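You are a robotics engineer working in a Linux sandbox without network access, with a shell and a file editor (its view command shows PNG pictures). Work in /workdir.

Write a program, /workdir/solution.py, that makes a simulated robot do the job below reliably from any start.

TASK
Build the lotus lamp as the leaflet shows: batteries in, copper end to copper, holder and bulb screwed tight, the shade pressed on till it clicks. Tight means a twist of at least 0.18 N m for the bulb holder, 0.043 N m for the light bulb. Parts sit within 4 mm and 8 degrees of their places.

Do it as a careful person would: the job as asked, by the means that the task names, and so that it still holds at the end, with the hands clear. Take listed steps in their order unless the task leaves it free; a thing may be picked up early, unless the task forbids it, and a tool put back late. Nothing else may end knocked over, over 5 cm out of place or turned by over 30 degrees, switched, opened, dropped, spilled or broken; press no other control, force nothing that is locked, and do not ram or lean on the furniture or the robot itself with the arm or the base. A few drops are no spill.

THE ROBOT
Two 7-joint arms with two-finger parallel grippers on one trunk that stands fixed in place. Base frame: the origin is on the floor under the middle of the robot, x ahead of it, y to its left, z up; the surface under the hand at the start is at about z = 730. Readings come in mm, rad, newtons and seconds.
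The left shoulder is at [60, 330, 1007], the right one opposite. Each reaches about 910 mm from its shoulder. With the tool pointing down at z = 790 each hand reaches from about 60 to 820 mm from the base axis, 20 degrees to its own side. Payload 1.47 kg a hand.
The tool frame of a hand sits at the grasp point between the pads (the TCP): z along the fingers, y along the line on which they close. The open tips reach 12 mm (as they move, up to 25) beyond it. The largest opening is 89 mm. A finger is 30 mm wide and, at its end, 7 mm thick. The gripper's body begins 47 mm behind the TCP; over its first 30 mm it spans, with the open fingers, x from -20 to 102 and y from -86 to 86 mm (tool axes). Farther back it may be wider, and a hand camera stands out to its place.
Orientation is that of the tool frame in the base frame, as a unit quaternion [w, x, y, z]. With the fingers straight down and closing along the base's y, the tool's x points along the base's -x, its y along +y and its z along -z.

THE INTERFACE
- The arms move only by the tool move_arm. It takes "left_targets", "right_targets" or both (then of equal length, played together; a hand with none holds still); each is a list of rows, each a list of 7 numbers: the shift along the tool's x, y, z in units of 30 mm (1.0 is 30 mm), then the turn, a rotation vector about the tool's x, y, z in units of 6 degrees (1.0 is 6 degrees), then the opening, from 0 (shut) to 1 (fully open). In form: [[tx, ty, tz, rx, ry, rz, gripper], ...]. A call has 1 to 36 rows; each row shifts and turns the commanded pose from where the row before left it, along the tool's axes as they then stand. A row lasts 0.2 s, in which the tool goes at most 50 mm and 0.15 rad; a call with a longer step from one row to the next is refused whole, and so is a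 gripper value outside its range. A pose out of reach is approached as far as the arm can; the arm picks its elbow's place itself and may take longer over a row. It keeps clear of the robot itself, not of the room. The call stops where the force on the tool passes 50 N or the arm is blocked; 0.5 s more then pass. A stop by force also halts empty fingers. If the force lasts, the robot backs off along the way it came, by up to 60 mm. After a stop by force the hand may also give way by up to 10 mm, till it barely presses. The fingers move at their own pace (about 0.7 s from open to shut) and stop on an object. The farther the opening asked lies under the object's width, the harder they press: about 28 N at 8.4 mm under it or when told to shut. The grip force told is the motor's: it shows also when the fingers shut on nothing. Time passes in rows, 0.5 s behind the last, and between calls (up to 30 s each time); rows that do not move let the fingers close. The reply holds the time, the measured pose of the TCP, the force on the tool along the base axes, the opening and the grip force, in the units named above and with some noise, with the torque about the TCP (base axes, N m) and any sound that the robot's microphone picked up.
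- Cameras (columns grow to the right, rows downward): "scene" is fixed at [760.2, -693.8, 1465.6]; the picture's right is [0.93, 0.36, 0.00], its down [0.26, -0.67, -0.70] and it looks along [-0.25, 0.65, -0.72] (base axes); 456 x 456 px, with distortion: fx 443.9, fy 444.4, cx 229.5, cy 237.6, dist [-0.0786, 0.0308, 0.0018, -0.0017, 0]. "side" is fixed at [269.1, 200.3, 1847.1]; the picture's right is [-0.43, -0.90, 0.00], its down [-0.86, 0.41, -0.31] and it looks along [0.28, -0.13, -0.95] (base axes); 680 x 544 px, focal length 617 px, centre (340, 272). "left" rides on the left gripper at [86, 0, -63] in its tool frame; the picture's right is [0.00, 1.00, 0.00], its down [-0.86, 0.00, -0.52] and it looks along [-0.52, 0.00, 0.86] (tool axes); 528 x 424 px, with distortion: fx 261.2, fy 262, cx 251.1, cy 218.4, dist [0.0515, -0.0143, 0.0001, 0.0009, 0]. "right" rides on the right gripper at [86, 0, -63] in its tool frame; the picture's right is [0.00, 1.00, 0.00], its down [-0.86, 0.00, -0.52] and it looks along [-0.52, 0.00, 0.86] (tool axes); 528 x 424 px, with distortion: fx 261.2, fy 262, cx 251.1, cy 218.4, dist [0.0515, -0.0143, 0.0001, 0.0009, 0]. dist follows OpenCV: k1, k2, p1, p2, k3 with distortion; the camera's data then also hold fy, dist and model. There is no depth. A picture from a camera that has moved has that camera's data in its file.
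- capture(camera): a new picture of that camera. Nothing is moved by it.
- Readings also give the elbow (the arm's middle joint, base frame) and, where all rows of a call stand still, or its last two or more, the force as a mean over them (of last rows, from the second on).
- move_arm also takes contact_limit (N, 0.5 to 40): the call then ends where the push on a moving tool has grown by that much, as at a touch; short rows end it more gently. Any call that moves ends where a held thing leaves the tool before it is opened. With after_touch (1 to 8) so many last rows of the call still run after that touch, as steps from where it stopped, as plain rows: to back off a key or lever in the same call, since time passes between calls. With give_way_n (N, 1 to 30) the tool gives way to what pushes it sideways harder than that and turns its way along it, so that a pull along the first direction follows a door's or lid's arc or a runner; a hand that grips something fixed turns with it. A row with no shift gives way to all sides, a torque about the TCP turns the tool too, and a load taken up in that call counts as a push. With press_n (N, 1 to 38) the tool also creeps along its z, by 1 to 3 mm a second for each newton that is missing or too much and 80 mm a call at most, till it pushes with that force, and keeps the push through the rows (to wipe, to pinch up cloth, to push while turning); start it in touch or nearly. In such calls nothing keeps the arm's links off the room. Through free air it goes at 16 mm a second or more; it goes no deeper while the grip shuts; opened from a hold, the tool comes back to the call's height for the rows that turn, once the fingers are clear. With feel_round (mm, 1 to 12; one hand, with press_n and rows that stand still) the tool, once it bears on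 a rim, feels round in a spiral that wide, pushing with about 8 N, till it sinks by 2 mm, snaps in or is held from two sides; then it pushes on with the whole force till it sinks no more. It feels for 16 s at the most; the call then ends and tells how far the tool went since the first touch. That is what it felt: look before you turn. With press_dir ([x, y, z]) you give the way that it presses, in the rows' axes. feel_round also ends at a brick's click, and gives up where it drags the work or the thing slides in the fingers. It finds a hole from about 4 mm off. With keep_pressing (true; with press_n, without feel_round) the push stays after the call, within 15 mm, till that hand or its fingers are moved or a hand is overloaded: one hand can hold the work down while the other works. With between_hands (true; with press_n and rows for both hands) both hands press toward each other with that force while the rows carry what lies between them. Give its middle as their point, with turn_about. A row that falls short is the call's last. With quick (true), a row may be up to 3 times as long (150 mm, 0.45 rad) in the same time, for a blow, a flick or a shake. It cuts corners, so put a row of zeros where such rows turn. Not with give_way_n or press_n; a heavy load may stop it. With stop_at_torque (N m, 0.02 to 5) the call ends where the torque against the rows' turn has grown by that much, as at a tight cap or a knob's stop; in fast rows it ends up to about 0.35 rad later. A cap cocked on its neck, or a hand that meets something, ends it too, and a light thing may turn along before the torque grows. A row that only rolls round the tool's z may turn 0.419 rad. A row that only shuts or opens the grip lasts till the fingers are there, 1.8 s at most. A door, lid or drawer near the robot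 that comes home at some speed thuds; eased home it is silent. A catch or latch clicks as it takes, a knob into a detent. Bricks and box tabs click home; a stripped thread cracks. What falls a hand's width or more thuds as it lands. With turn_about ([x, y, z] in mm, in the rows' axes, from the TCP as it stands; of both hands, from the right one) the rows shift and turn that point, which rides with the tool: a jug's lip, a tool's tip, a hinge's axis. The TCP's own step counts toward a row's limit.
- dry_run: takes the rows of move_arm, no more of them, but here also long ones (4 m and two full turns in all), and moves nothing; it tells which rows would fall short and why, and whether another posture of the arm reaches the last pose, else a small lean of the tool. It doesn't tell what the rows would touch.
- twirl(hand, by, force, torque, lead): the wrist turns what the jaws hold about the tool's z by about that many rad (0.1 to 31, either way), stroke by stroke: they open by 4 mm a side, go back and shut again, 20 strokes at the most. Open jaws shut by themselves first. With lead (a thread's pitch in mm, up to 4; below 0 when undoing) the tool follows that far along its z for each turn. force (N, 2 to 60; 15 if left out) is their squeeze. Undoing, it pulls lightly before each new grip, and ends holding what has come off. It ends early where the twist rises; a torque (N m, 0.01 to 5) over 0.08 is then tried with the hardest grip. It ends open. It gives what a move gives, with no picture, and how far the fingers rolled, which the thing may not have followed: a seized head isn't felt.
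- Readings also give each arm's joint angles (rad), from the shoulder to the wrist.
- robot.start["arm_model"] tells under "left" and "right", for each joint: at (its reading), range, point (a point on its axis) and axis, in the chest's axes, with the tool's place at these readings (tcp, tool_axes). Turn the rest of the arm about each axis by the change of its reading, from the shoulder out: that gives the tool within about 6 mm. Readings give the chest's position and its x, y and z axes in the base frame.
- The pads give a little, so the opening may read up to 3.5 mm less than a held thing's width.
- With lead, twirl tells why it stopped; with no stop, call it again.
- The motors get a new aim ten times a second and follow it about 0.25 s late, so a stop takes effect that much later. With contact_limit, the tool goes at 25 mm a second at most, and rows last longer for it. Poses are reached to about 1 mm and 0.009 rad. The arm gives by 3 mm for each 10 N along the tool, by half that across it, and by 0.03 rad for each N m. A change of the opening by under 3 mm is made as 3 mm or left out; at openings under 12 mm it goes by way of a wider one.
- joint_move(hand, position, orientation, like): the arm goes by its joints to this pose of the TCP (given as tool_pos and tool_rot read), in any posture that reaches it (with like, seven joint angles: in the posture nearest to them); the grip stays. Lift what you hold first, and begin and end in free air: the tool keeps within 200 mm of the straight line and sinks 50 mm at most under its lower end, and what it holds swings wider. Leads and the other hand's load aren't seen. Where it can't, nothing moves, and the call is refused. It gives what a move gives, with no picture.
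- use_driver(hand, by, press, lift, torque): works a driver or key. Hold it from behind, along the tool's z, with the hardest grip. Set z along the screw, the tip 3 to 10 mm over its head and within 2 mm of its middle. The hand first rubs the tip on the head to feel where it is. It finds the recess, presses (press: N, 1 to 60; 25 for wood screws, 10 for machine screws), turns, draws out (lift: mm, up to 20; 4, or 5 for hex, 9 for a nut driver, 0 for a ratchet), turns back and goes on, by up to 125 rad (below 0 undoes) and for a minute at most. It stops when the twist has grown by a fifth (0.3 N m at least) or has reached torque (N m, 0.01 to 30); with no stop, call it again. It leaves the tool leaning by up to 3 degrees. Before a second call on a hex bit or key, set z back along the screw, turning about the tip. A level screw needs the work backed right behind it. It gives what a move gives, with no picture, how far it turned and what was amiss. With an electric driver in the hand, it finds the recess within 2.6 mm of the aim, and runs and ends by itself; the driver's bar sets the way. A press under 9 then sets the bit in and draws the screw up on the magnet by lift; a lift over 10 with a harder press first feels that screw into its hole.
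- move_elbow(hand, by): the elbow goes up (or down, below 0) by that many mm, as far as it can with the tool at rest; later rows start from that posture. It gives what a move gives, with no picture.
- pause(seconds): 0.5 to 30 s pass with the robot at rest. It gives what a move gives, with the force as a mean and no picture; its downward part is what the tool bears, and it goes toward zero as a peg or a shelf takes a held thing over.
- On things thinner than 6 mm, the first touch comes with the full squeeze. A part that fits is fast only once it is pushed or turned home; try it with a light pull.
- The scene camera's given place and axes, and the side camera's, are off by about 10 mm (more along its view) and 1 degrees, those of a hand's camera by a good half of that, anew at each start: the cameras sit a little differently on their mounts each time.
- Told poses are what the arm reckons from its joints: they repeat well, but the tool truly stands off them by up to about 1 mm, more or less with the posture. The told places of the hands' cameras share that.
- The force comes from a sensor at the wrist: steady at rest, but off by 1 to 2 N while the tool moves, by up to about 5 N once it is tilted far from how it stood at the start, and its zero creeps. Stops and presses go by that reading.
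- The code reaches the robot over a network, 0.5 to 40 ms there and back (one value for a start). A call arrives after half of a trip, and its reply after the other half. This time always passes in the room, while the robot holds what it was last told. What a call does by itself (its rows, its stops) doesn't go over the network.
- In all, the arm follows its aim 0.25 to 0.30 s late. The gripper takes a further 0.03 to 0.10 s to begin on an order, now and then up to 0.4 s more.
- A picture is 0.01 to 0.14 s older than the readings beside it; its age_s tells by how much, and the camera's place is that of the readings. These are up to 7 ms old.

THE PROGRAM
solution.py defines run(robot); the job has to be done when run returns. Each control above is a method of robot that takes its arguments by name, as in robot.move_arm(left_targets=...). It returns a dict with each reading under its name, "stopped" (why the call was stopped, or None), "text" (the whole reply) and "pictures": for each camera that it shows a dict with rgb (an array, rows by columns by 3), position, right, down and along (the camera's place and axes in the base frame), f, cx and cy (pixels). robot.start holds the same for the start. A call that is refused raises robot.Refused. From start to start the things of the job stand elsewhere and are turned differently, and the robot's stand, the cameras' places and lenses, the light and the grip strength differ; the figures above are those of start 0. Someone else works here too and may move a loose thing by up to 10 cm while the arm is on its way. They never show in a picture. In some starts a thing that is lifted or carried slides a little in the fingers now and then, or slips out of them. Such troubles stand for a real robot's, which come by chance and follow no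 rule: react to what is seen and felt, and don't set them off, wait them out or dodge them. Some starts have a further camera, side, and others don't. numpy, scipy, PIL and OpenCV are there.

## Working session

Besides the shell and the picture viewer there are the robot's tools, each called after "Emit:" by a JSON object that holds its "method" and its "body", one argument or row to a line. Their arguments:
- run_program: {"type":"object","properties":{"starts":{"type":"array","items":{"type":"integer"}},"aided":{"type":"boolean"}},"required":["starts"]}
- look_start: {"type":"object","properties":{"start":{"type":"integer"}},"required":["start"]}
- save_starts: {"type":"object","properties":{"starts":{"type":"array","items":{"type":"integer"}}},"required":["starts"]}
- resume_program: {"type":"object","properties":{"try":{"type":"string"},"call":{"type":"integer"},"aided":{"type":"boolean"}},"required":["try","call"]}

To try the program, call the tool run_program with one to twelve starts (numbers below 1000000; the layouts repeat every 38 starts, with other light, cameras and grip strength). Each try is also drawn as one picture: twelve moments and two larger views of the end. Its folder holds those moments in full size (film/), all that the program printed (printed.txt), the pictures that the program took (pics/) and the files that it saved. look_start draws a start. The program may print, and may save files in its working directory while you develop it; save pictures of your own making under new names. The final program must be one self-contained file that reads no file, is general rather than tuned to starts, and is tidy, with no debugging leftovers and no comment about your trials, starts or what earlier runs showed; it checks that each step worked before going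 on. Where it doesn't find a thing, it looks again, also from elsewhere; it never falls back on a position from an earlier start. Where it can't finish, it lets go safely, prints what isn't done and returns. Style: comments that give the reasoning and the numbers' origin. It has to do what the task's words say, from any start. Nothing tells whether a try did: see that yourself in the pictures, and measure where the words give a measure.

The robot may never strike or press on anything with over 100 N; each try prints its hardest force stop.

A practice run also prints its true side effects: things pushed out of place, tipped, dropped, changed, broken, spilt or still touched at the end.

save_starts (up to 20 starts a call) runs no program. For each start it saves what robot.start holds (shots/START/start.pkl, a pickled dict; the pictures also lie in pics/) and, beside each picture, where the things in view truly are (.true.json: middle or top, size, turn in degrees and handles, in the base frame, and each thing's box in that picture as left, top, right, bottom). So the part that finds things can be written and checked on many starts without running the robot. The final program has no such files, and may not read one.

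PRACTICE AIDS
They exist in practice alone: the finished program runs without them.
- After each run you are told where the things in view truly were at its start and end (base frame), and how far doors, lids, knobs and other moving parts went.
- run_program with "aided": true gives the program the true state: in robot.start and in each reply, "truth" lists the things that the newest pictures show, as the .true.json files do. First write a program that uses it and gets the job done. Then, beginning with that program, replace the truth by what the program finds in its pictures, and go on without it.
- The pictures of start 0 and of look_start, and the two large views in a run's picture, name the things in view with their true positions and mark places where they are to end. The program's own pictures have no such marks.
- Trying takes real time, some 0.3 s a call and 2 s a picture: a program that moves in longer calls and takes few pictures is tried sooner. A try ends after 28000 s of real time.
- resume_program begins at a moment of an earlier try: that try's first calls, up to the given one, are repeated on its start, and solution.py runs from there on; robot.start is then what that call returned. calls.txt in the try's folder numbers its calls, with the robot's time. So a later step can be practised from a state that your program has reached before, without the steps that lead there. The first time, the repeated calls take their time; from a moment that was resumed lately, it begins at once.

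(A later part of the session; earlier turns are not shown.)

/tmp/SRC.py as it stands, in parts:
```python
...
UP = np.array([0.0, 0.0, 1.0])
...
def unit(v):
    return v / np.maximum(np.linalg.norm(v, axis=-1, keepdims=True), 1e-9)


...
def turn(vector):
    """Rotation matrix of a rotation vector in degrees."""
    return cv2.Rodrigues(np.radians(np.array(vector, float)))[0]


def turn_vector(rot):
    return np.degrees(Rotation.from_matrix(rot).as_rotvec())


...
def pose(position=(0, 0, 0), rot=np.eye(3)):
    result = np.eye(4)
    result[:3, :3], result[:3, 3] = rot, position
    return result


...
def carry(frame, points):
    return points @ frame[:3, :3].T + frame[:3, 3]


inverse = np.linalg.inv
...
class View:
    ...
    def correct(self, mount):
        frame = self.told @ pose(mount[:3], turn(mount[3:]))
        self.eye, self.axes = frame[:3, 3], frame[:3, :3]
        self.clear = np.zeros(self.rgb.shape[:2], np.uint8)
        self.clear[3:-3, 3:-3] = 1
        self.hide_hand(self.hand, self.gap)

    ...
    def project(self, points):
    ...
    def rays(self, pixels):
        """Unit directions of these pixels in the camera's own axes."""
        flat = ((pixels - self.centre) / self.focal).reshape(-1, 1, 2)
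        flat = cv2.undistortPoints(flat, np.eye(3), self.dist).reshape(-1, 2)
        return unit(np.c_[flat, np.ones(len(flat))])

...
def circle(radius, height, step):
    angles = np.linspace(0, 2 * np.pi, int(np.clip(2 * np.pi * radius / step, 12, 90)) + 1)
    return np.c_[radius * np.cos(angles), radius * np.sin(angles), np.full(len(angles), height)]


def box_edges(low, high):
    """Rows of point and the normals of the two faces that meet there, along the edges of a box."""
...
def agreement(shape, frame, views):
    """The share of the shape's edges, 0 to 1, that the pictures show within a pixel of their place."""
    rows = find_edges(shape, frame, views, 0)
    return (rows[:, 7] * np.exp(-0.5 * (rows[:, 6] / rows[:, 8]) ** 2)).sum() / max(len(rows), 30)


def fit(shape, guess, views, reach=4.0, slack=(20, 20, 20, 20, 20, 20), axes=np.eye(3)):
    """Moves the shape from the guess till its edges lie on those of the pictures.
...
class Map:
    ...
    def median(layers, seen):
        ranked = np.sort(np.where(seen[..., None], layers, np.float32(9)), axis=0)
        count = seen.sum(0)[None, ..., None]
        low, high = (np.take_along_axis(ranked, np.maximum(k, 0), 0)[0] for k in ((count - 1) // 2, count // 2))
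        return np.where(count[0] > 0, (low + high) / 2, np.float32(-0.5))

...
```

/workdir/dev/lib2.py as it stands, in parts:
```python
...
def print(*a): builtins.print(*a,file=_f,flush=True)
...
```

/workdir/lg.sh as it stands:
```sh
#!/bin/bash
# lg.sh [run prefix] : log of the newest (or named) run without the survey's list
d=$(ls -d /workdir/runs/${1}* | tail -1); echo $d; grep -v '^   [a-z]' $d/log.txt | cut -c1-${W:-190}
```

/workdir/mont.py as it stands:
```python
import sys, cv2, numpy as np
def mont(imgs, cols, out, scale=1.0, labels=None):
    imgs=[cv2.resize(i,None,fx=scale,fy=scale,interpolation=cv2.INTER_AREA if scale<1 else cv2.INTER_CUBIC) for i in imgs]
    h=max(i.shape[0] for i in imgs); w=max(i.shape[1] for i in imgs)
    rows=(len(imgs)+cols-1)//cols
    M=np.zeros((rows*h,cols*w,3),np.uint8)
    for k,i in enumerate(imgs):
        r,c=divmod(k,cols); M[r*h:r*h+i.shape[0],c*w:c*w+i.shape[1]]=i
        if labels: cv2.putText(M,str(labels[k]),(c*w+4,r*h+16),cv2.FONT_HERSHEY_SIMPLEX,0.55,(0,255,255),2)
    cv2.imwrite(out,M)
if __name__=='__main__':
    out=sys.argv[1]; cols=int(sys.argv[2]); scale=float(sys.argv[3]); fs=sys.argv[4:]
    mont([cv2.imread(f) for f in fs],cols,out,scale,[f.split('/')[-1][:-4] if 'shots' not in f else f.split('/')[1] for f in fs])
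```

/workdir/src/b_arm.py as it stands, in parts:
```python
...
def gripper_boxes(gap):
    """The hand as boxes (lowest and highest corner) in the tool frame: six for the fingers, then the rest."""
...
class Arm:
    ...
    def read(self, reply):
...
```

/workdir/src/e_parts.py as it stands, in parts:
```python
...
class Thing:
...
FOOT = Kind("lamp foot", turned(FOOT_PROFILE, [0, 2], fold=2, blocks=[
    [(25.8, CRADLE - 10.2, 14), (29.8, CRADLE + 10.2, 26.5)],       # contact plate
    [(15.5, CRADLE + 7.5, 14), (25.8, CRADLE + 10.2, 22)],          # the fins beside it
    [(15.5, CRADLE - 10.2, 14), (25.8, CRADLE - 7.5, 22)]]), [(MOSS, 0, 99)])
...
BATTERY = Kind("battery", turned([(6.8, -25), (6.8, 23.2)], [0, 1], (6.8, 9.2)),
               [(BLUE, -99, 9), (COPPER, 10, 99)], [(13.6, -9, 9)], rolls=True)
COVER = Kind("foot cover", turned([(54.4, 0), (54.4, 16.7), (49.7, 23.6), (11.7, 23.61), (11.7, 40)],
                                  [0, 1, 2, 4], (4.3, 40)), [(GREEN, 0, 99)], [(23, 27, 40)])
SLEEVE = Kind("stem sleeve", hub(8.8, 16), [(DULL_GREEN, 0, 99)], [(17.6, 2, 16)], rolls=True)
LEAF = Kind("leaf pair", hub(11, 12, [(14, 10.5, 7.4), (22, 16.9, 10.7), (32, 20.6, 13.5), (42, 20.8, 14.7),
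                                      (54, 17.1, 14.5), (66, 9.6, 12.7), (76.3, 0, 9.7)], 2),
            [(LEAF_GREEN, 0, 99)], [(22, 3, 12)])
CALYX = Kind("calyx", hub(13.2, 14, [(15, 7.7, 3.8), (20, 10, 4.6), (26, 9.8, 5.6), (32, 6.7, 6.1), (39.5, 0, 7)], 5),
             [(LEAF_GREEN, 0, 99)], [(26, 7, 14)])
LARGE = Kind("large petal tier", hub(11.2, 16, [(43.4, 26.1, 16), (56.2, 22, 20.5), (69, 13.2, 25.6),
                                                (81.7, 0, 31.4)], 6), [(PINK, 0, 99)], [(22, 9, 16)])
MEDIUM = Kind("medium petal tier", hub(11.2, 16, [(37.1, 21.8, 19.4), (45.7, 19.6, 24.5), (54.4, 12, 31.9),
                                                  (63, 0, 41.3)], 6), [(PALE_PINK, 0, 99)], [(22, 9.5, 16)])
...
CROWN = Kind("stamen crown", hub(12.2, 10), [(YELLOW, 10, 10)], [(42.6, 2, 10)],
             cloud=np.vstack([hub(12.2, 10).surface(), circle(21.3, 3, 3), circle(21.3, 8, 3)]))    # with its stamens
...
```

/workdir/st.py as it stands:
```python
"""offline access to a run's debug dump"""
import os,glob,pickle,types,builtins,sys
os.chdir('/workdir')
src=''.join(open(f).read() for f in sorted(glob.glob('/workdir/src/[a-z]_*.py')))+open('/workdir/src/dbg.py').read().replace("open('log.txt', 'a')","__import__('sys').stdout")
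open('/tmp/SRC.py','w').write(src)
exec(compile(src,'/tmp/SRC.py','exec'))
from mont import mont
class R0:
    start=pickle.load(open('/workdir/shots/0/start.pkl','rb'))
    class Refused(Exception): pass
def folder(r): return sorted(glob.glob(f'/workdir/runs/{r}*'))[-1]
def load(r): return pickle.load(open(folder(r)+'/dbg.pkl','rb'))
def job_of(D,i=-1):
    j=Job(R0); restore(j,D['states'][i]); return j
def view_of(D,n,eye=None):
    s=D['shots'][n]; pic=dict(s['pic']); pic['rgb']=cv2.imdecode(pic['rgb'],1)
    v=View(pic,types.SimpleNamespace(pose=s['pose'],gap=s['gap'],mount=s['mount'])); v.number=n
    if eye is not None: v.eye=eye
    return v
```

```bash
cd /workdir; for s in 101 102 103 104; do tail -1 runs/034_start$s/log.txt; done; W=170 ./lg.sh 034_start101
```

```text
end 577 s, call 327, real 598
end 1100 s, call 677, real 1960
end 692 s, call 468, real 624
end 1470 s, call 935, real 2180
/workdir/runs/034_start101
== the first battery at 0 s, call 0, real 0
  mount [-2.06 -1.54 -0.63 -0.58 -0.6   0.1 ]
  mount [ 15.43 -11.81  -1.5   -1.3   -0.75  -0.84]
    lamp 0.56 [551.23  88.56 729.41] -3.7 [-0.01 -0.  ]
  stand [551.23  88.56 729.41] -4 -> [434.  88. 730.] -42
    lamp 0.67 [551.62  89.47 729.41] -3.8 [0.39 0.91]
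    grasp left [556.9   84.03 972.07] [-0.02  0.02 -1.  ] 3 -29
    lamp 0.73 [551.36  90.1  729.41] -3.7 [-0.25  0.63]
    gap 7.6
    lifted [  0.    0.  -12.3] [556.2  84.2 986. ]
    lamp 0.28 [434.13  86.43 730.  ] -40.7 [ 0.13 -1.57]
    SEARCHED 0.83 [431.46  92.89 730.  ] -46.1 [ 0. -0.  1.]
    copper 1 {1: np.float32(0.11332028), -1: np.float32(1.167484)}
    inspect 0.69 [452.56 -71.23 739.97] [ 1.    0.   -0.02] [ 5.74 -0.49  2.99]
    cost 30.0
    grasp right [444.03 -71.26 766.52] [ 0.48  0.   -0.88] -34 in part [-26.38   0.    -9.96] [ 0.87 -0.    0.5 ]
    last look 0.26 [0.16 0.17 0.14]
!! TROUBLE the battery has moved ['insert_battery:1511', 'fetch:1300', 'grip:1319']
== the first battery at 128 s, call 73, real 144
    lamp 0.55 [430.63  91.62 730.  ] -45.8 [-0.83 -1.27]
    SEARCHED 0.55 [430.62  91.6  730.  ] -45.8 [ 0. -0.  1.]
  stand [430.63  91.62 730.  ] -46 -> [436.  86. 730.] -42
    lamp 0.83 [431.48  92.74 730.  ] -45.9 [0.85 1.12]
    grasp left [431.5   92.67 972.78] [-0.  0. -1.] -3 1
    lamp 0.77 [430.9  92.3 730. ] -46.0 [-0.57 -0.43]
    gap 7.6
    lifted [ -0.3   0.6 -12.5] [431.5  92.  987.3]
    lamp 0.83 [436.75  85.51 730.  ] -45.7 [ 0.75 -0.49]
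    copper 1 {1: np.float32(0.108740464), -1: np.float32(1.1907036)}
    inspect 0.75 [452.05 -70.98 739.87] [ 1.    0.01 -0.03] [ 4.84 -0.4   2.21]
    cost 29.8
    grasp right [443.68 -71.01 766.52] [ 0.48  0.   -0.88] -34 in part [-26.42   0.    -9.98] [0.87 0.   0.5 ]
    last look 0.28 [-0.09  0.15  0.1 ]
!! TROUBLE the battery has moved ['insert_battery:1511', 'fetch:1300', 'grip:1319']
== the first battery at 246 s, call 145, real 258
    lamp 0.53 [435.7   84.69 730.  ] -45.8 [-1.04 -0.82]
    SEARCHED 0.56 [435.95  85.15 729.96] -45.8 [-0.02 -0.01  1.  ]
  stand [435.7   84.69 730.  ] -46 -> [435.7   84.69 730.  ] -46
    lamp 0.83 [436.9   85.96 730.  ] -45.9 [1.19 1.27]
    copper 1 {1: np.float32(0.1188432), -1: np.float32(1.1822506)}
    inspect 0.74 [451.93 -71.19 739.64] [ 1.    0.01 -0.03] [ 5.01 -0.62  2.67]
    other arm 30.05969157716326 None
    cost 30.1
    grasp right [446.03 -71.22 766.54] [ 0.56  0.   -0.83] -33 in part [-26.72   0.    -7.55] [0.81 0.   0.59]
    last look 0.29 [0.2  0.28 0.22]
!! TROUBLE the battery has moved ['insert_battery:1511', 'fetch:1300', 'grip:1319']
== the first battery at 348 s, call 201, real 363
    lamp 0.53 [435.87  84.89 730.  ] -45.9 [-1.03 -1.07]
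    SEARCHED 0.54 [436.3   85.41 730.81] -45.8 [-0.03 -0.02  1.  ]
  stand [435.87  84.89 730.  ] -46 -> [435.87  84.89 730.  ] -46
    lamp 0.84 [436.72  85.92 730.  ] -45.8 [0.85 1.02]
    copper 1 {1: np.float32(0.11750852), -1: np.float32(1.1973737)}
    inspect 0.71 [451.89 -71.19 740.23] [ 1.    0.01 -0.02] [ 3.88 -0.47  2.82]
    cost 27.6
    grasp right [446.09 -71.21 766.53] [ 0.57  0.   -0.82] -33 in part [-26.19  -0.    -7.17] [0.81 0.   0.59]
    last look 0.34 [-0.4   0.12  0.23]
    gap 14.0 27.7 [-0.7  0.3  1.3]
    in hand 0.26 [-0.14  0.07 -1.4 ] [-0.26  2.74  0.5 ] 14.0
    ACCEPTED
    lamp 0.34 [436.01  87.63 730.  ] -48.7 [-0.71  1.71]
    SEARCHED 0.73 [434.17  92.24 730.  ] -45.6 [0. 0. 1.]
!! TROUBLE the hand cannot reach the cradle with the battery ['insert_battery:1513', '<genexpr>:1513', 'lay_battery:1551', 'poses:1546']
== the first battery at 460 s, call 265, real 485
    lamp 0.31 [431.76  91.38 730.  ] -45.1 [-2.41 -0.86]
    SEARCHED 0.54 [435.81  84.81 730.  ] -45.7 [ 0. -0.  1.]
  stand [435.81  84.81 730.  ] -46 -> [435.81  84.81 730.  ] -46
    lamp 0.83 [436.63  85.64 730.  ] -45.8 [0.82 0.82]
    copper 1 {1: np.float32(0.1150993), -1: np.float32(1.1853225)}
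    inspect 0.73 [453.64 -72.37 739.43] [ 1.    0.01 -0.04] [ 5.15 -0.63  3.08]
    other arm None None
!! TROUBLE there is no way to grip the battery ['insert_battery:1511', 'fetch:1298']
end 577 s, call 327, real 598
```

```bash
cd /workdir && grep -h "mount" runs/0[2-3]*/log.txt | sort -u | head -40; cat > t26.py <<'EOF'
from st import *
D=load('034_start101')
vs=[view_of(D,n) for n in range(16)]
mont([v.rgb[...,::-1] for v in vs[8:]],4,'v.png',.6,list(range(8,16)))
EOF
python t26.py
```

```text
  mount [ -0.28   1.46 -10.14  -0.11   0.05   0.02]
  mount [ 15.43 -11.81  -1.5   -1.3   -0.75  -0.84]
  mount [ 2.92 -1.44 -5.84  0.21 -0.95  0.91]
  mount [ 5.24  4.13 -1.86 -0.29 -0.62 -0.35]
  mount [ 6.5   0.57 -9.03 -1.09 -0.63  0.32]
  mount [-0.08 -7.51  3.88 -0.19 -0.1  -0.35]
  mount [-0.76 -7.03  4.49 -0.14 -0.02 -0.33]
  mount [-1.25 -0.72 15.55  0.22  0.   -0.16]
  mount [-1.31 -8.12  5.03 -0.2  -0.02 -0.18]
  mount [-1.41 -7.36  4.85 -0.14 -0.01 -0.32]
  mount [-1.79  5.14  7.72  0.87  0.49  0.14]
  mount [-1.92 -6.36  4.81 -0.07  0.1  -0.35]
  mount [-2.06 -1.54 -0.63 -0.58 -0.6   0.1 ]
  mount [-2.19  6.07 13.96  0.35 -0.    0.99]
  mount [-2.52  3.89  8.03  0.72  0.56  0.11]
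  mount [-2.89  5.52  7.98  0.91  0.61  0.15]
  mount [-2.9   5.36  7.43  0.85  0.65  0.07]
  mount [-3.19  4.18  7.4   0.69  0.67  0.13]
```

View /workdir/v.png

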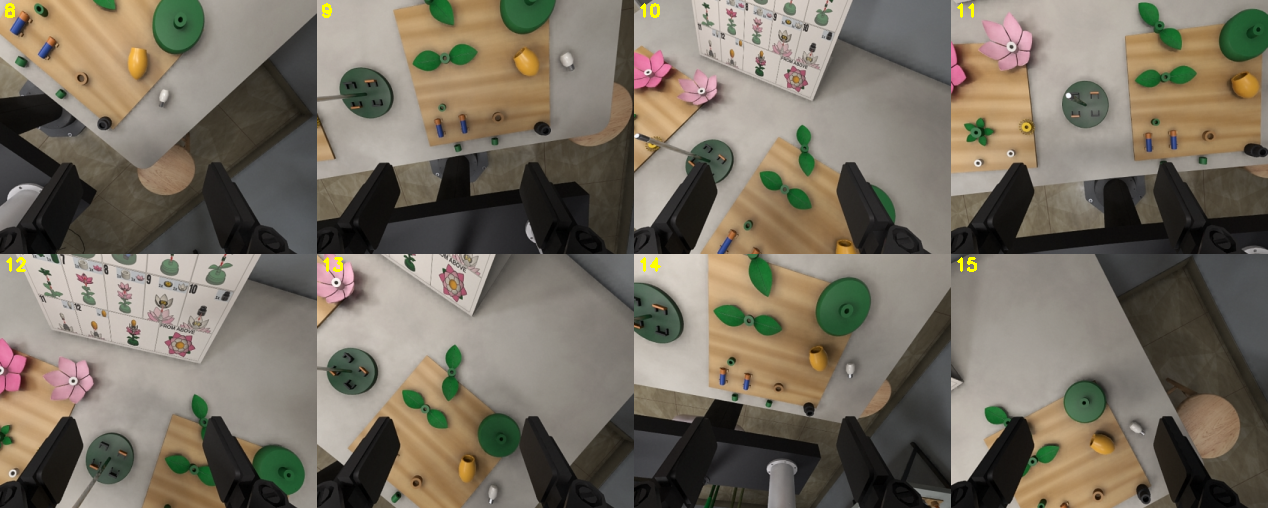

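```bash
cd /workdir && cat > t26.py <<'EOF'
from st import *
def pairs_of(views):
    sift, matcher = cv2.SIFT_create(contrastThreshold=0.015), cv2.BFMatcher()
    found = []
    for i,view in enumerate(views):
        marks, looks = sift.detectAndCompute(cv2.cvtColor(view.rgb, cv2.COLOR_RGB2GRAY), None)
        found.append((view.told, view.rays(np.array([m.pt for m in marks]) - 0.25), looks,i))
    pairs = [((a[0], b[0]), (a[1][best.queryIdx], b[1][best.trainIdx]),(a[3],b[3]))
             for a, b in itertools.combinations(found, 2)
             for best, second in matcher.knnMatch(a[2], b[2], 2)
             if best.distance < 0.7 * second.distance
             and a[1][best.queryIdx] @ b[1][best.trainIdx] < 0.9999]
    return [np.array(c) for c in zip(*pairs)]
def misses(mount,frames,rays,f):
    cameras = frames @ pose(mount[:3], turn(mount[3:]))
    eyes,ways=cameras[..., :3, 3], (cameras[..., :3, :3] @ rays[..., None])[..., 0]
    normals = np.cross(unit(eyes[:, 1] - eyes[:, 0])[:, None], ways)
    return (normals[:, 0] * ways[:, 1]).sum(1) / np.linalg.norm(normals, axis=(1, 2))*f
if __name__=='__main__':
  for r in sys.argv[1:]:
    D=load(r)
    for k in (0,8):
        vs=[view_of(D,n) for n in range(k,k+8)]
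        fr,ra,ix=pairs_of(vs); f=vs[0].focal[0]
        m=np.zeros(6)
        for px in (5,2,.7,.3):
            s=least_squares(misses,m,loss='cauchy',f_scale=px,args=(fr,ra,f)); m=s.x; e=misses(m,fr,ra,f)
            print(r,k,px,len(fr),m,(abs(e)<.5).sum(),round(s.cost,1))
        J=s.jac; print('   sd',np.sqrt(np.diag(inverse(J.T@J)))*.25)
        import collections; print('   ',sorted(collections.Counter(map(tuple,ix[abs(e)<.5].tolist())).items()))
EOF
python t26.py 034_start101 034_start104
```

```text
034_start101 0 5 972 [-3.74 -1.39 -1.46 -0.6  -0.39  0.32] 263 24325.7
034_start101 0 2 972 [-2.56 -0.67 -1.35 -0.52 -0.52  0.2 ] 297 5608.4
034_start101 0 0.7 972 [-2.16 -1.51 -0.94 -0.59 -0.57  0.15] 316 972.8
034_start101 0 0.3 972 [-2.06 -1.54 -0.63 -0.58 -0.6   0.1 ] 311 231.0
   sd [0.22 0.46 0.35 0.04 0.02 0.02]
    [((0, 1), 4), ((0, 3), 3), ((0, 4), 1), ((0, 5), 1), ((0, 6), 16), ((0, 7), 19), ((1, 2), 3), ((1, 3), 20), ((1, 4), 1), ((1, 5), 8), ((1, 6), 10), ((1, 7), 9), ((2, 3), 1), ((2, 4), 114), ((2, 5), 25), ((2, 7), 3), ((3, 4), 5), ((3, 5), 3), ((3, 6), 2), ((3, 7), 1), ((4, 5), 10), ((4, 6), 2), ((4, 7), 2), ((5, 6), 17), ((5, 7), 22), ((6, 7), 9)]
034_start101 8 5 827 [ 11.13 -10.25  -2.03  -1.69  -0.21  -0.51] 147 23915.8
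034_start101 8 2 827 [ 9.53 -9.5  -1.79 -1.55 -0.09 -0.51] 135 5509.8
034_start101 8 0.7 827 [ 13.53 -10.98  -1.51  -1.43  -0.55  -0.75] 191 956.8
034_start101 8 0.3 827 [ 15.43 -11.81  -1.5   -1.3   -0.75  -0.84] 210 223.8
   sd [0.51 0.26 0.33 0.05 0.05 0.03]
    [((0, 1), 1), ((0, 3), 1), ((0, 6), 1), ((0, 7), 6), ((1, 2), 1), ((1, 3), 10), ((1, 6), 4), ((2, 3), 4), ((2, 4), 116), ((2, 5), 26), ((2, 6), 4), ((3, 4), 4), ((3, 5), 5), ((3, 6), 3), ((3, 7), 2), ((4, 5), 1), ((5, 6), 10), ((5, 7), 6), ((6, 7), 5)]
034_start104 0 5 1126 [-0.33 -1.91 14.14  0.09 -0.15 -0.08] 360 29530.2
034_start104 0 2 1126 [-0.33 -1.44 15.14  0.15 -0.14 -0.14] 371 6818.4
034_start104 0 0.7 1126 [-1.19 -0.44 15.36  0.25 -0.02 -0.15] 375 1177.0
034_start104 0 0.3 1126 [-1.25 -0.72 15.55  0.22  0.   -0.16] 374 275.6
   sd [0.37 0.53 0.25 0.06 0.04 0.02]
    [((0, 1), 23), ((0, 3), 3), ((0, 6), 2), ((0, 7), 4), ((1, 2), 4), ((1, 3), 19), ((1, 5), 1), ((1, 6), 15), ((1, 7), 1), ((2, 3), 4), ((2, 4), 129), ((2, 5), 107), ((2, 6), 5), ((2, 7), 2), ((3, 4), 1), ((3, 5), 4), ((3, 6), 3), ((4, 5), 14), ((4, 7), 3), ((5, 6), 17), ((5, 7), 10), ((6, 7), 3)]
034_start104 8 5 743 [ 6.75 -3.8  -6.22 -0.11 -1.36  0.95] 304 14562.6
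034_start104 8 2 743 [ 4.07 -2.05 -5.8   0.11 -1.06  0.91] 327 3376.4
034_start104 8 0.7 743 [ 3.05 -1.56 -5.8   0.18 -0.95  0.91] 326 591.8
034_start104 8 0.3 743 [ 2.92 -1.44 -5.84  0.21 -0.95  0.91] 326 142.2
   sd [0.44 0.21 0.32 0.03 0.04 0.02]
    [((0, 1), 3), ((0, 3), 1), ((0, 4), 2), ((0, 6), 3), ((0, 7), 17), ((1, 2), 5), ((1, 3), 17), ((1, 4), 1), ((1, 5), 7), ((1, 6), 9), ((1, 7), 1), ((2, 3), 12), ((2, 4), 156), ((2, 5), 45), ((2, 6), 1), ((2, 7), 1), ((3, 4), 7), ((3, 5), 3), ((3, 6), 4), ((3, 7), 1), ((4, 5), 5), ((4, 6), 1), ((5, 6), 13), ((5, 7), 10), ((6, 7), 1)]
```

```bash
cd /workdir && cat > t27.py <<'EOF'
from t26 import *
D=load(sys.argv[1]); k=int(sys.argv[2])
vs=[view_of(D,n) for n in range(k,k+8)]
fr,ra,ix=pairs_of(vs); f=vs[0].focal[0]
for v in D['shots'][k:k+8]: print(v['pose'][:3,3], v['pic'].get('age_s'), (inverse(v['pose'])@np.r_[v['pic']['position'],1])[:3])
key=ix@[8,1]
rng=np.random.default_rng(0); sols=[]
for t in range(30):
    m=rng.normal(size=6)*[6,6,8,.6,.6,.6]
    for px in (2,.7,.3):
        s=least_squares(misses,m,loss='cauchy',f_scale=px,args=(fr,ra,f)); m=s.x
    if all(abs(m-o[1]).max()>.3 for o in sols): sols.append((s.cost,m))
for c,m in sorted(sols,key=lambda o:o[0])[:4]:
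    e=misses(m,fr,ra,f); print(round(c,1),m,(abs(e)<.5).sum())
m=sorted(sols,key=lambda o:o[0])[0][1]; e=misses(m,fr,ra,f)
for q in np.unique(key):
    x=np.sort(e[(key==q)&(abs(e)<8)]); print(q//8,q%8,(key==q).sum(),len(x),np.round(x[::max(1,len(x)//18)],1))
EOF
python t27.py 034_start101 8
```

```text
[ 492.  -389.8 1055.4] 0.03 [ 85.59   0.68 -62.86]
[ 474.  -144.1 1055.6] 0.017 [ 85.8    0.49 -62.81]
[ 597.4 -116.6 1056.4] 0.026 [ 85.45  -0.08 -63.14]
[ 479.3   60.2 1055.3] 0.034 [ 86.03   0.55 -62.61]
[ 693.1   34.9 1054.8] 0.046 [ 85.38   0.13 -62.92]
[ 688.6 -180.7 1054.7] 0.024 [ 85.56   0.   -62.86]
[ 596.4 -195.9 1055.1] 0.044 [ 85.77   0.5  -62.49]
[ 663.8 -345.3 1054.9] 0.019 [ 85.91   0.43 -63.06]
223.8 [ 15.43 -11.81  -1.5   -1.3   -0.75  -0.84] 210
0 1 32 18 [-5.2 -5.1 -4.1 -3.4 -3.3 -3.2 -2.8 -2.5 -2.5 -1.8 -1.5 -1.4 -0.9 -0.8 -0.3  0.7  2.8  2.9]
0 2 16 4 [-7.7 -1.7 -0.6  4. ]
0 3 38 12 [-6.7 -6.2 -4.7 -4.  -4.  -2.9 -2.8 -2.6 -2.4 -2.  -1.8 -0.2]
0 4 9 0 []
0 5 12 1 [7.1]
0 6 16 4 [0.3 1.2 1.3 1.4]
0 7 47 24 [-6.6 -5.6 -4.7 -4.5 -4.2 -4.  -4.  -3.8 -3.6 -3.2 -0.2 -0.1 -0.   0.2  0.2  0.3  0.5  0.6  1.6  2.2  2.2  2.3  4.2  7.4]
1 2 31 12 [-7.4 -2.2 -0.8  0.5  0.6  0.6  0.7  0.8  0.9  1.   1.1  6. ]
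1 3 39 22 [-5.9 -5.8 -5.8 -5.4 -5.4 -5.2 -3.1 -1.5 -1.4 -0.5 -0.5 -0.4 -0.4 -0.4 -0.3 -0.1 -0.  -0.   0.   0.   0.5  0.7]
1 4 13 6 [1.  1.  1.1 1.6 3.6 5.5]
1 5 14 5 [0.7 1.1 1.4 1.9 3.4]
1 6 37 17 [-1.7 -0.4  0.   0.4  0.4  0.6  0.7  0.9  1.   1.   1.1  1.2  1.2  1.3  1.3  1.3  1.9]
1 7 18 1 [-1.4]
2 3 21 6 [-2.  -0.5 -0.2  0.1  0.2  0.7]
2 4 154 137 [-6.6 -0.7 -0.3 -0.2 -0.1 -0.  -0.   0.   0.   0.1  0.1  0.2  0.2  0.2  0.2  0.3  0.3  0.4  0.5  1.3]
2 5 60 41 [-1.5 -0.3 -0.2 -0.2 -0.1 -0.1 -0.   0.1  0.1  0.1  0.2  0.3  0.3  0.3  0.5  0.7  0.8  1.   1.1  1.3  4.7]
2 6 25 11 [-2.1 -1.2 -0.9  0.1  0.1  0.2  0.2  0.6  1.3  1.6  7.3]
2 7 12 1 [-2.4]
3 4 19 9 [-1.9  0.1  0.3  0.3  0.3  0.8  0.9  1.6  4.6]
3 5 21 13 [-1.3 -1.2 -0.8 -0.2 -0.2 -0.1 -0.   0.2  1.   2.1  3.4  4.1  4.3]
3 6 12 5 [-1.6 -0.7 -0.3 -0.3 -0.2]
3 7 23 8 [-4.4 -4.1 -3.6 -2.8 -2.4 -1.7  0.3  0.3]
4 5 25 13 [-7.6 -2.9 -1.9 -1.7 -1.7 -1.7 -1.7 -1.6 -1.6 -0.9  0.4  0.7  5.3]
4 6 16 1 [-0.7]
4 7 20 4 [-7.6 -3.8 -2.  -2. ]
5 6 37 28 [-7.5 -4.1 -2.1 -2.  -1.8 -1.3 -1.3 -0.6 -0.5 -0.5 -0.2 -0.1 -0.1 -0.  -0.   0.2  0.3  0.3  0.3  0.3  0.9  1.   1.2  1.2  1.6  1.7  2.3  5.9]
5 7 26 12 [-4.3 -2.3 -2.  -1.4 -1.  -0.8 -0.4 -0.4 -0.2 -0.2 -0.1 -0. ]
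6 7 34 8 [-1.9 -0.4 -0.1  0.1  0.1  0.2  0.7  1.8]
```

```bash
cd /workdir && cat >> t27.py <<'EOF'
print('leave out')
for out in range(8):
    sel=(ix!=out).all(1); m=np.zeros(6)
    for px in (5,2,.7,.3):
        s=least_squares(misses,m,loss='cauchy',f_scale=px,args=(fr[sel],ra[sel],f)); m=s.x
    e=misses(m,fr,ra,f); print(out,m,(abs(e[sel])<.5).sum(),(abs(e[sel])<3).sum())
import json
print(vs[0].focal,vs[0].centre,vs[0].dist)
print(open(folder(sys.argv[1])+'/calls.txt').read()[:2500])
EOF
python t27.py 034_start101 8 | sed -n '/leave out/,$p'
```

```text
leave out
0 [ 14.27 -11.78  -1.04  -1.34  -0.7   -0.92] 203 327
1 [ 15.34 -11.84  -1.64  -1.18  -0.78  -0.83] 192 300
2 [ 3.54 -6.37 -3.73 -1.38  0.7  -0.23] 96 182
3 [ 10.7  -11.2   -0.75  -1.31  -0.41  -1.13] 202 309
4 [ 4.67 -8.98 -0.53 -1.55  0.61 -0.26] 130 223
5 [ 14.94 -14.52  -2.17  -1.68  -0.52  -0.9 ] 164 265
6 [ 16.88 -15.01   0.95  -2.45  -1.05  -0.46] 169 293
7 [ 19.48 -12.66  -0.33  -1.91  -1.12  -0.69] 202 325
[261.2 262. ] [251.1 218.4] [ 0.05 -0.01  0.    0.    0.  ]
1 1.0 s move_arm
2 4.5 s joint_move
3 5.9 s move_arm
4 9.5 s joint_move
5 11.8 s move_arm
6 11.9 s capture
7 14.5 s move_arm
8 14.5 s capture
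9 17.5 s move_arm
10 17.5 s capture
11 20.1 s move_arm
12 20.1 s capture
13 22.3 s move_arm
14 22.3 s capture
15 24.3 s move_arm
16 24.3 s capture
17 26.7 s move_arm
18 26.7 s capture
19 29.5 s move_arm
20 29.6 s capture
21 30.5 s move_arm
22 32.4 s joint_move
23 35.8 s move_arm
24 35.8 s capture
25 38.4 s move_arm
26 38.4 s capture
27 41.4 s move_arm
28 41.4 s capture
29 44.2 s move_arm
30 44.3 s capture
31 46.4 s move_arm
32 46.4 s capture
33 48.4 s move_arm
34 48.4 s capture
35 50.8 s move_arm
36 50.8 s capture
37 53.6 s move_arm
38 53.6 s capture
39 54.6 s move_arm
40 56.4 s joint_move
41 86.5 s dry_run
42 89.4 s move_arm
43 89.4 s capture
44 89.6 s dry_run
45 91.7 s move_arm
46 91.8 s capture
47 92.3 s dry_run
48 94.1 s move_arm
49 94.2 s capture
50 97.2 s move_arm
51 98.8 s move_arm
52 100.1 s move_arm
53 104.1 s move_arm
54 106.3 s move_arm
55 107.6 s move_arm
56 108.6 s move_arm
57 108.8 s dry_run
58 111.0 s move_arm
59 111.0 s capture
60 111.2 s dry_run
61 113.3 s move_arm
62 113.4 s capture
63 117.6 s move_arm
64 119.1 s joint_move
65 119.5 s dry_run
66 122.1 s move_arm
67 122.1 s capture
68 122.6 s dry_run
69 124.8 s move_arm
70 124.8 s capture
71 126.1 s dry_run
72 128.2 s move_arm
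73 128.3 s capture
74 129.3 s move_arm
75 131.2 s move_arm
76 133.2 s joint_move
77 135.6 s move_arm
78 135.6 s capture
79 138.2 s move_arm
80 138.2 s capture
81 141.2 s move_arm
82 141.2 s capture
83 143.8 s move_arm
84 143.8 s capture
85 145.8 s move_arm
86 145.9 s capture
87 147.8 s move_arm
88 147.8 s capture
89 150.2 s move_arm
90 150.2 s capture
91 153.0 s move_arm
92 153.1 s capture
93 154.1 s move_arm
94 155.8 s joint_move
95 158.3 s move_arm
96 158.4 s capture
97 161.0 s move_arm
98 161.0 s capture
99 164.0 s move_arm
100 164.0 s capture
101 166.8 s move_arm
102 166.8 s capture
103 169.0 s move_arm
104 169.0 s capture
105 170.9 s move_arm
106 171.0 s capture
107 173.4 s move_arm
108 173.4 s capture
109 176.2 s move_arm
110 176.2 s capture
111 177.2 s move_arm
112 179.0 s joint_move
113 209.0 s dry_run
114 212.0 s move_arm
115 212.0 s capture
116 212.2 s dry_run
117 214.6 s move_arm
118 214.6 s capture
119 215.1 s dry_run
120 216.7 s move_arm
121 216.7 s capture
122 219.8 s move_arm
123 221.1 s move_arm
124 223.3 s move_arm
125 224.5 s move_arm
126 226.6 s move_arm
127 228.8 s move_arm
128 229.9 s move_arm
129 230.1 s d
```

```bash
cd /workdir && cat > t28.py <<'EOF'
from t26 import *
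D=load('034_start101')
S=D['shots']
st=[i for i in range(len(S)-7) if S[i]['side']=='right' and abs(S[i]['pose'][:3,3]-S[8]['pose'][:3,3]).max()<4]
print(st)
for k in st:
    vs=[view_of(D,n) for n in range(k,k+8)]
    fr,ra,ix=pairs_of(vs); f=vs[0].focal[0]
    m=np.zeros(6)
    for px in (5,2,.7,.3):
        s=least_squares(misses,m,loss='cauchy',f_scale=px,args=(fr,ra,f)); m=s.x
    e=misses(m,fr,ra,f); print(k,m,(abs(e)<.5).sum(),(abs(e)<3).sum())
    def ms(p):
        xy=ra[...,:2]/ra[...,2:]; r2=(xy**2).sum(-1,keepdims=True)
        xy=xy*(1+p[6:8]/100)*(1+p[10]/100*r2)+p[8:10]/f
        return misses(p[:6],fr,unit(np.concatenate([xy,np.ones_like(r2)],-1)),f)
    p=np.zeros(11)
    for px in (5,2,.7,.3):
        s=least_squares(ms,p,loss='cauchy',f_scale=px); p=s.x
    e=ms(p); print('   with lens',p,(abs(e)<.5).sum(),(abs(e)<3).sum())
for r in sorted(glob.glob('runs/034*')):
    D=pickle.load(open(r+'/dbg.pkl','rb'))
    for n in (0,8): print(r,{k:v for k,v in D['shots'][n]['pic'].items() if k in('f','fy','cx','cy','dist','model')})
EOF
python t28.py
```

```text
[8, 32, 56, 77, 99]
8 [ 15.43 -11.81  -1.5   -1.3   -0.75  -0.84] 210 365
   with lens [  56.8    54.15 -111.36    2.17   -5.07    0.02  -23.86  -19.67   -0.74  -12.35   -6.25] 102 354
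32 [21.81 -4.34  0.25 -1.31 -1.69 -0.53] 231 393
   with lens [  22.18   37.29 -114.7    -1.1     0.76    0.05  -21.26  -20.15  -10.1   -21.41   -2.33] 151 360
56 [ 14.67 -19.4   -1.15  -2.02  -0.52  -0.5 ] 224 400
   with lens [  96.35   52.66 -126.74    1.73   -3.74    0.4   -26.    -22.94  -15.01  -15.61   -1.21] 115 334
77 [ 14.25 -13.21  -0.49  -2.2   -1.16  -0.33] 199 398
   with lens [ 18.63  11.92 -46.9   -0.77   0.91  -0.15  -9.92  -9.69 -10.17  -8.09  -0.28] 177 400
99 [20.08 -6.72 -0.34 -1.3  -1.38 -0.54] 207 363
   with lens [ 20.55  -5.14  -1.97  -0.74   0.86  -0.18  -0.04  -0.67 -11.56   2.2    1.18] 248 372
runs/034_start101 {'f': 261.2, 'cx': 251.1, 'cy': 218.4, 'fy': 262.0, 'dist': array([ 0.05, -0.01,  0.  ,  0.  ,  0.  ]), 'model': 'radial'}
runs/034_start101 {'f': 261.2, 'cx': 251.1, 'cy': 218.4, 'fy': 262.0, 'dist': array([ 0.05, -0.01,  0.  ,  0.  ,  0.  ]), 'model': 'radial'}
runs/034_start102 {'f': 261.2, 'cx': 251.1, 'cy': 218.4, 'fy': 262.0, 'dist': array([ 0.05, -0.01,  0.  ,  0.  ,  0.  ]), 'model': 'radial'}
runs/034_start102 {'f': 261.2, 'cx': 251.1, 'cy': 218.4, 'fy': 262.0, 'dist': array([ 0.05, -0.01,  0.  ,  0.  ,  0.  ]), 'model': 'radial'}
runs/034_start103 {'f': 261.2, 'cx': 251.1, 'cy': 218.4, 'fy': 262.0, 'dist': array([ 0.05, -0.01,  0.  ,  0.  ,  0.  ]), 'model': 'radial'}
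runs/034_start103 {'f': 261.2, 'cx': 251.1, 'cy': 218.4, 'fy': 262.0, 'dist': array([ 0.05, -0.01,  0.  ,  0.  ,  0.  ]), 'model': 'radial'}
runs/034_start104 {'f': 261.2, 'cx': 251.1, 'cy': 218.4, 'fy': 262.0, 'dist': array([ 0.05, -0.01,  0.  ,  0.  ,  0.  ]), 'model': 'radial'}
runs/034_start104 {'f': 261.2, 'cx': 251.1, 'cy': 218.4, 'fy': 262.0, 'dist': array([ 0.05, -0.01,  0.  ,  0.  ,  0.  ]), 'model': 'radial'}
```

```bash
cd /workdir && cat > t29.py <<'EOF'
from t26 import *
D=load('034_start101')
T=[(FOOT,(553,87,730),-94+90),(COVER,(672,-311,736),0),(LEAF,(600,-120,736),-90+90),(MEDIUM,(703,244,736),-19+90),(CALYX,(511,363,736),-93+90),(LARGE,(666,426,736),100),(SLEEVE,(491,-89,736),0),(CROWN,(512,243,736),0)]
parts=[Thing(k,pose(p,turn(UP*y))) for k,p,y in T]+[Thing(BATTERY,pose((440,y,743),turn([0,90,0]))) for y in (-69,-134)]
class Scene:
    middle=np.array([550,-100,740.])
    def edges(s,eye):
        f=[(p.frame,*p.kind.shape.edges(carry(inverse(p.frame),eye))) for p in parts]
        return np.vstack([carry(a,b) for a,b,_ in f]),np.vstack([c@a[:3,:3].T for a,_,c in f])
ims=[]
for n in range(8,16):
    v=view_of(D,n); v.correct(np.zeros(6))
    fr=fit(Scene(),pose(),[v],14); fr=fit(Scene(),fr,[v],4)
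    cam=inverse(fr)@v.told; m=inverse(v.told)@cam
    print(n,round(agreement(Scene(),fr,[v]),2),m[:3,3],turn_vector(m[:3,:3]))
    im=cv2.resize(v.rgb[...,::-1],None,fx=1.25,fy=1.25)
    for q in v.project(carry(fr,Scene().edges(cam[:3,3])[0])): cv2.circle(im,tuple(int((a+.5)*1.25*8) for a in q),2,(0,0,255),-1,cv2.LINE_AA,3)
    ims.append(im)
mont(ims[:4],2,'v.png',1,list(range(8,12)))
EOF
python t29.py
```

```text
8 0.84 [ 6.65 -3.83 -5.71] [-1.45  0.22 -0.58]
9 0.79 [ 2.37 -1.82 -6.25] [-1.34  0.98 -0.14]
10 0.63 [ 1.45  0.36 -3.9 ] [-0.63  0.43 -0.49]
11 0.67 [ 0.4   0.1  -3.34] [-0.89  1.18  0.  ]
12 0.56 [  5.55  18.13 -12.71] [ 1.79  0.51 -0.01]
13 0.7 [ 4.74  0.75 -4.27] [-0.7   0.38 -0.24]
14 0.79 [ 5.49 -0.61 -4.54] [-1.07  0.46 -0.13]
15 0.63 [ 1.12  7.05 -3.9 ] [-0.26  1.45  3.31]
```

View /workdir/v.png

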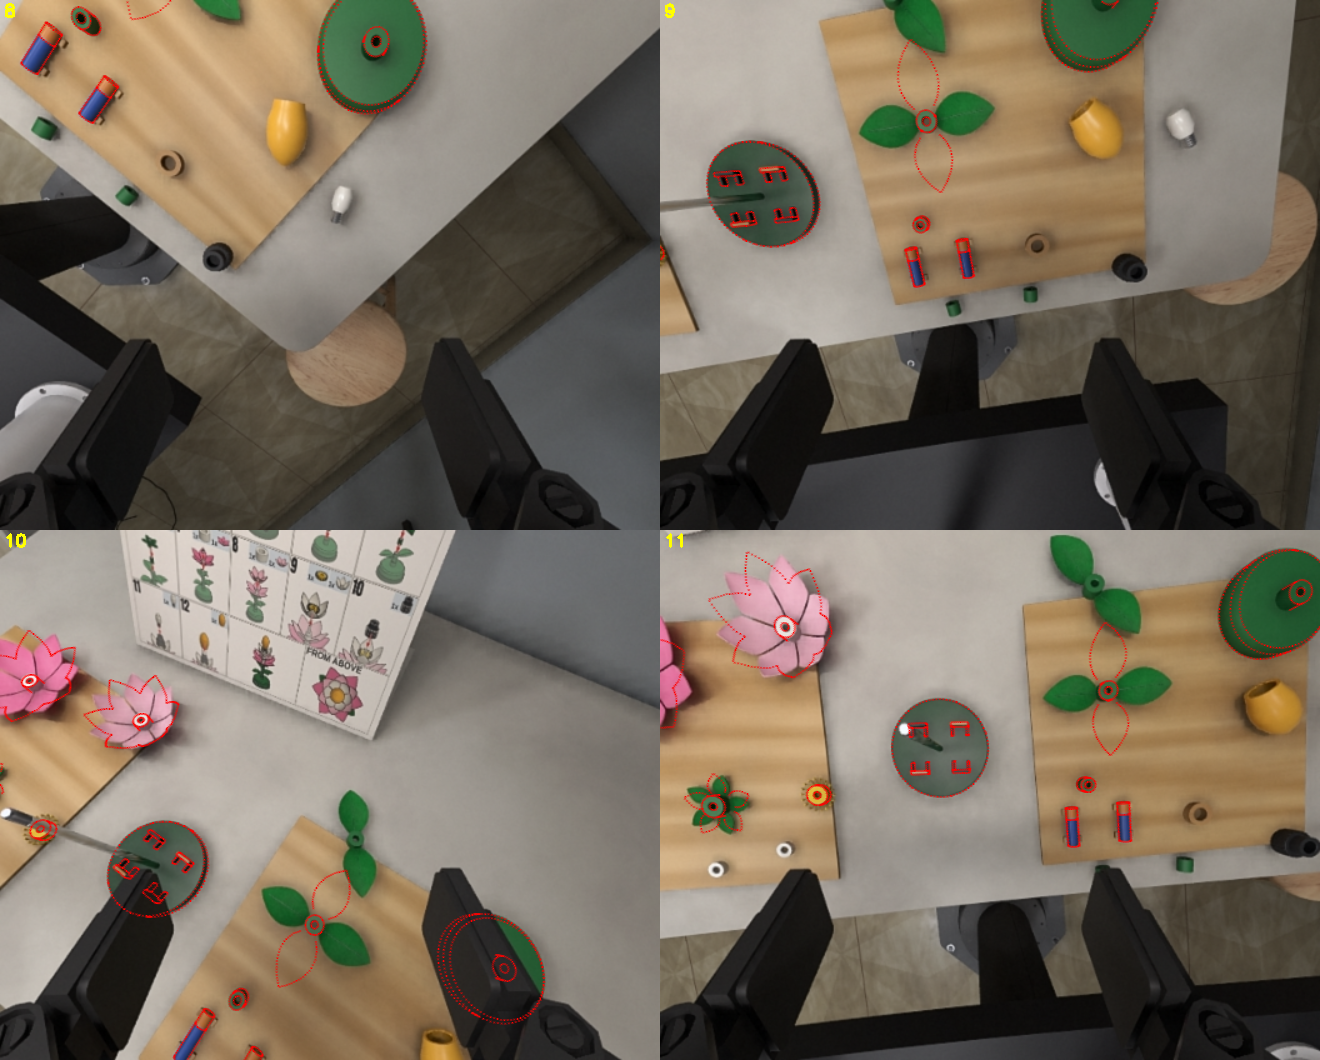

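```bash
cd /workdir && cat > t30.py <<'EOF'
from t26 import *
ims=[]
for r,k in (('034_start102',0),('034_start102',8)):
    D=load(r)
    vs=[view_of(D,n) for n in range(k,k+8)]
    m=D['shots'][-1]['mount'] if D['shots'][-1]['side']==D['shots'][k]['side'] else next(s['mount'] for s in D['shots'][16:] if s['side']==D['shots'][k]['side'])
    print(m,[v.gap for v in vs])
    v=vs[7]; v.correct(m)
    im=np.median([x.rgb for x in vs],axis=0)
    im=(255*(im/255)**.5).astype(np.uint8)[...,::-1]
    for x0 in (0,290):
        c=cv2.resize(im[250:424,x0:x0+220],None,fx=3,fy=3,interpolation=cv2.INTER_CUBIC).copy()
        for b in gripper_boxes(v.gap)[[0,3]]:
            for q in v.project(carry(v.hand,box_edges(*b)[:,0])): cv2.circle(c,tuple(int(a*8) for a in (q-[x0,250]+.5)*3-.5),6,(0,0,255),-1,cv2.LINE_AA,3)
        ims.append(c)
mont(ims,2,'v.png',1,list(range(4)))
EOF
python t30.py
```

```text
[ 5.24  4.13 -1.86 -0.29 -0.62 -0.35] [88.8, 88.8, 88.8, 88.8, 88.8, 88.8, 88.8, 88.8]
[ -0.28   1.46 -10.14  -0.11   0.05   0.02] [88.8, 88.8, 88.8, 88.8, 88.8, 88.8, 88.8, 88.8]
```

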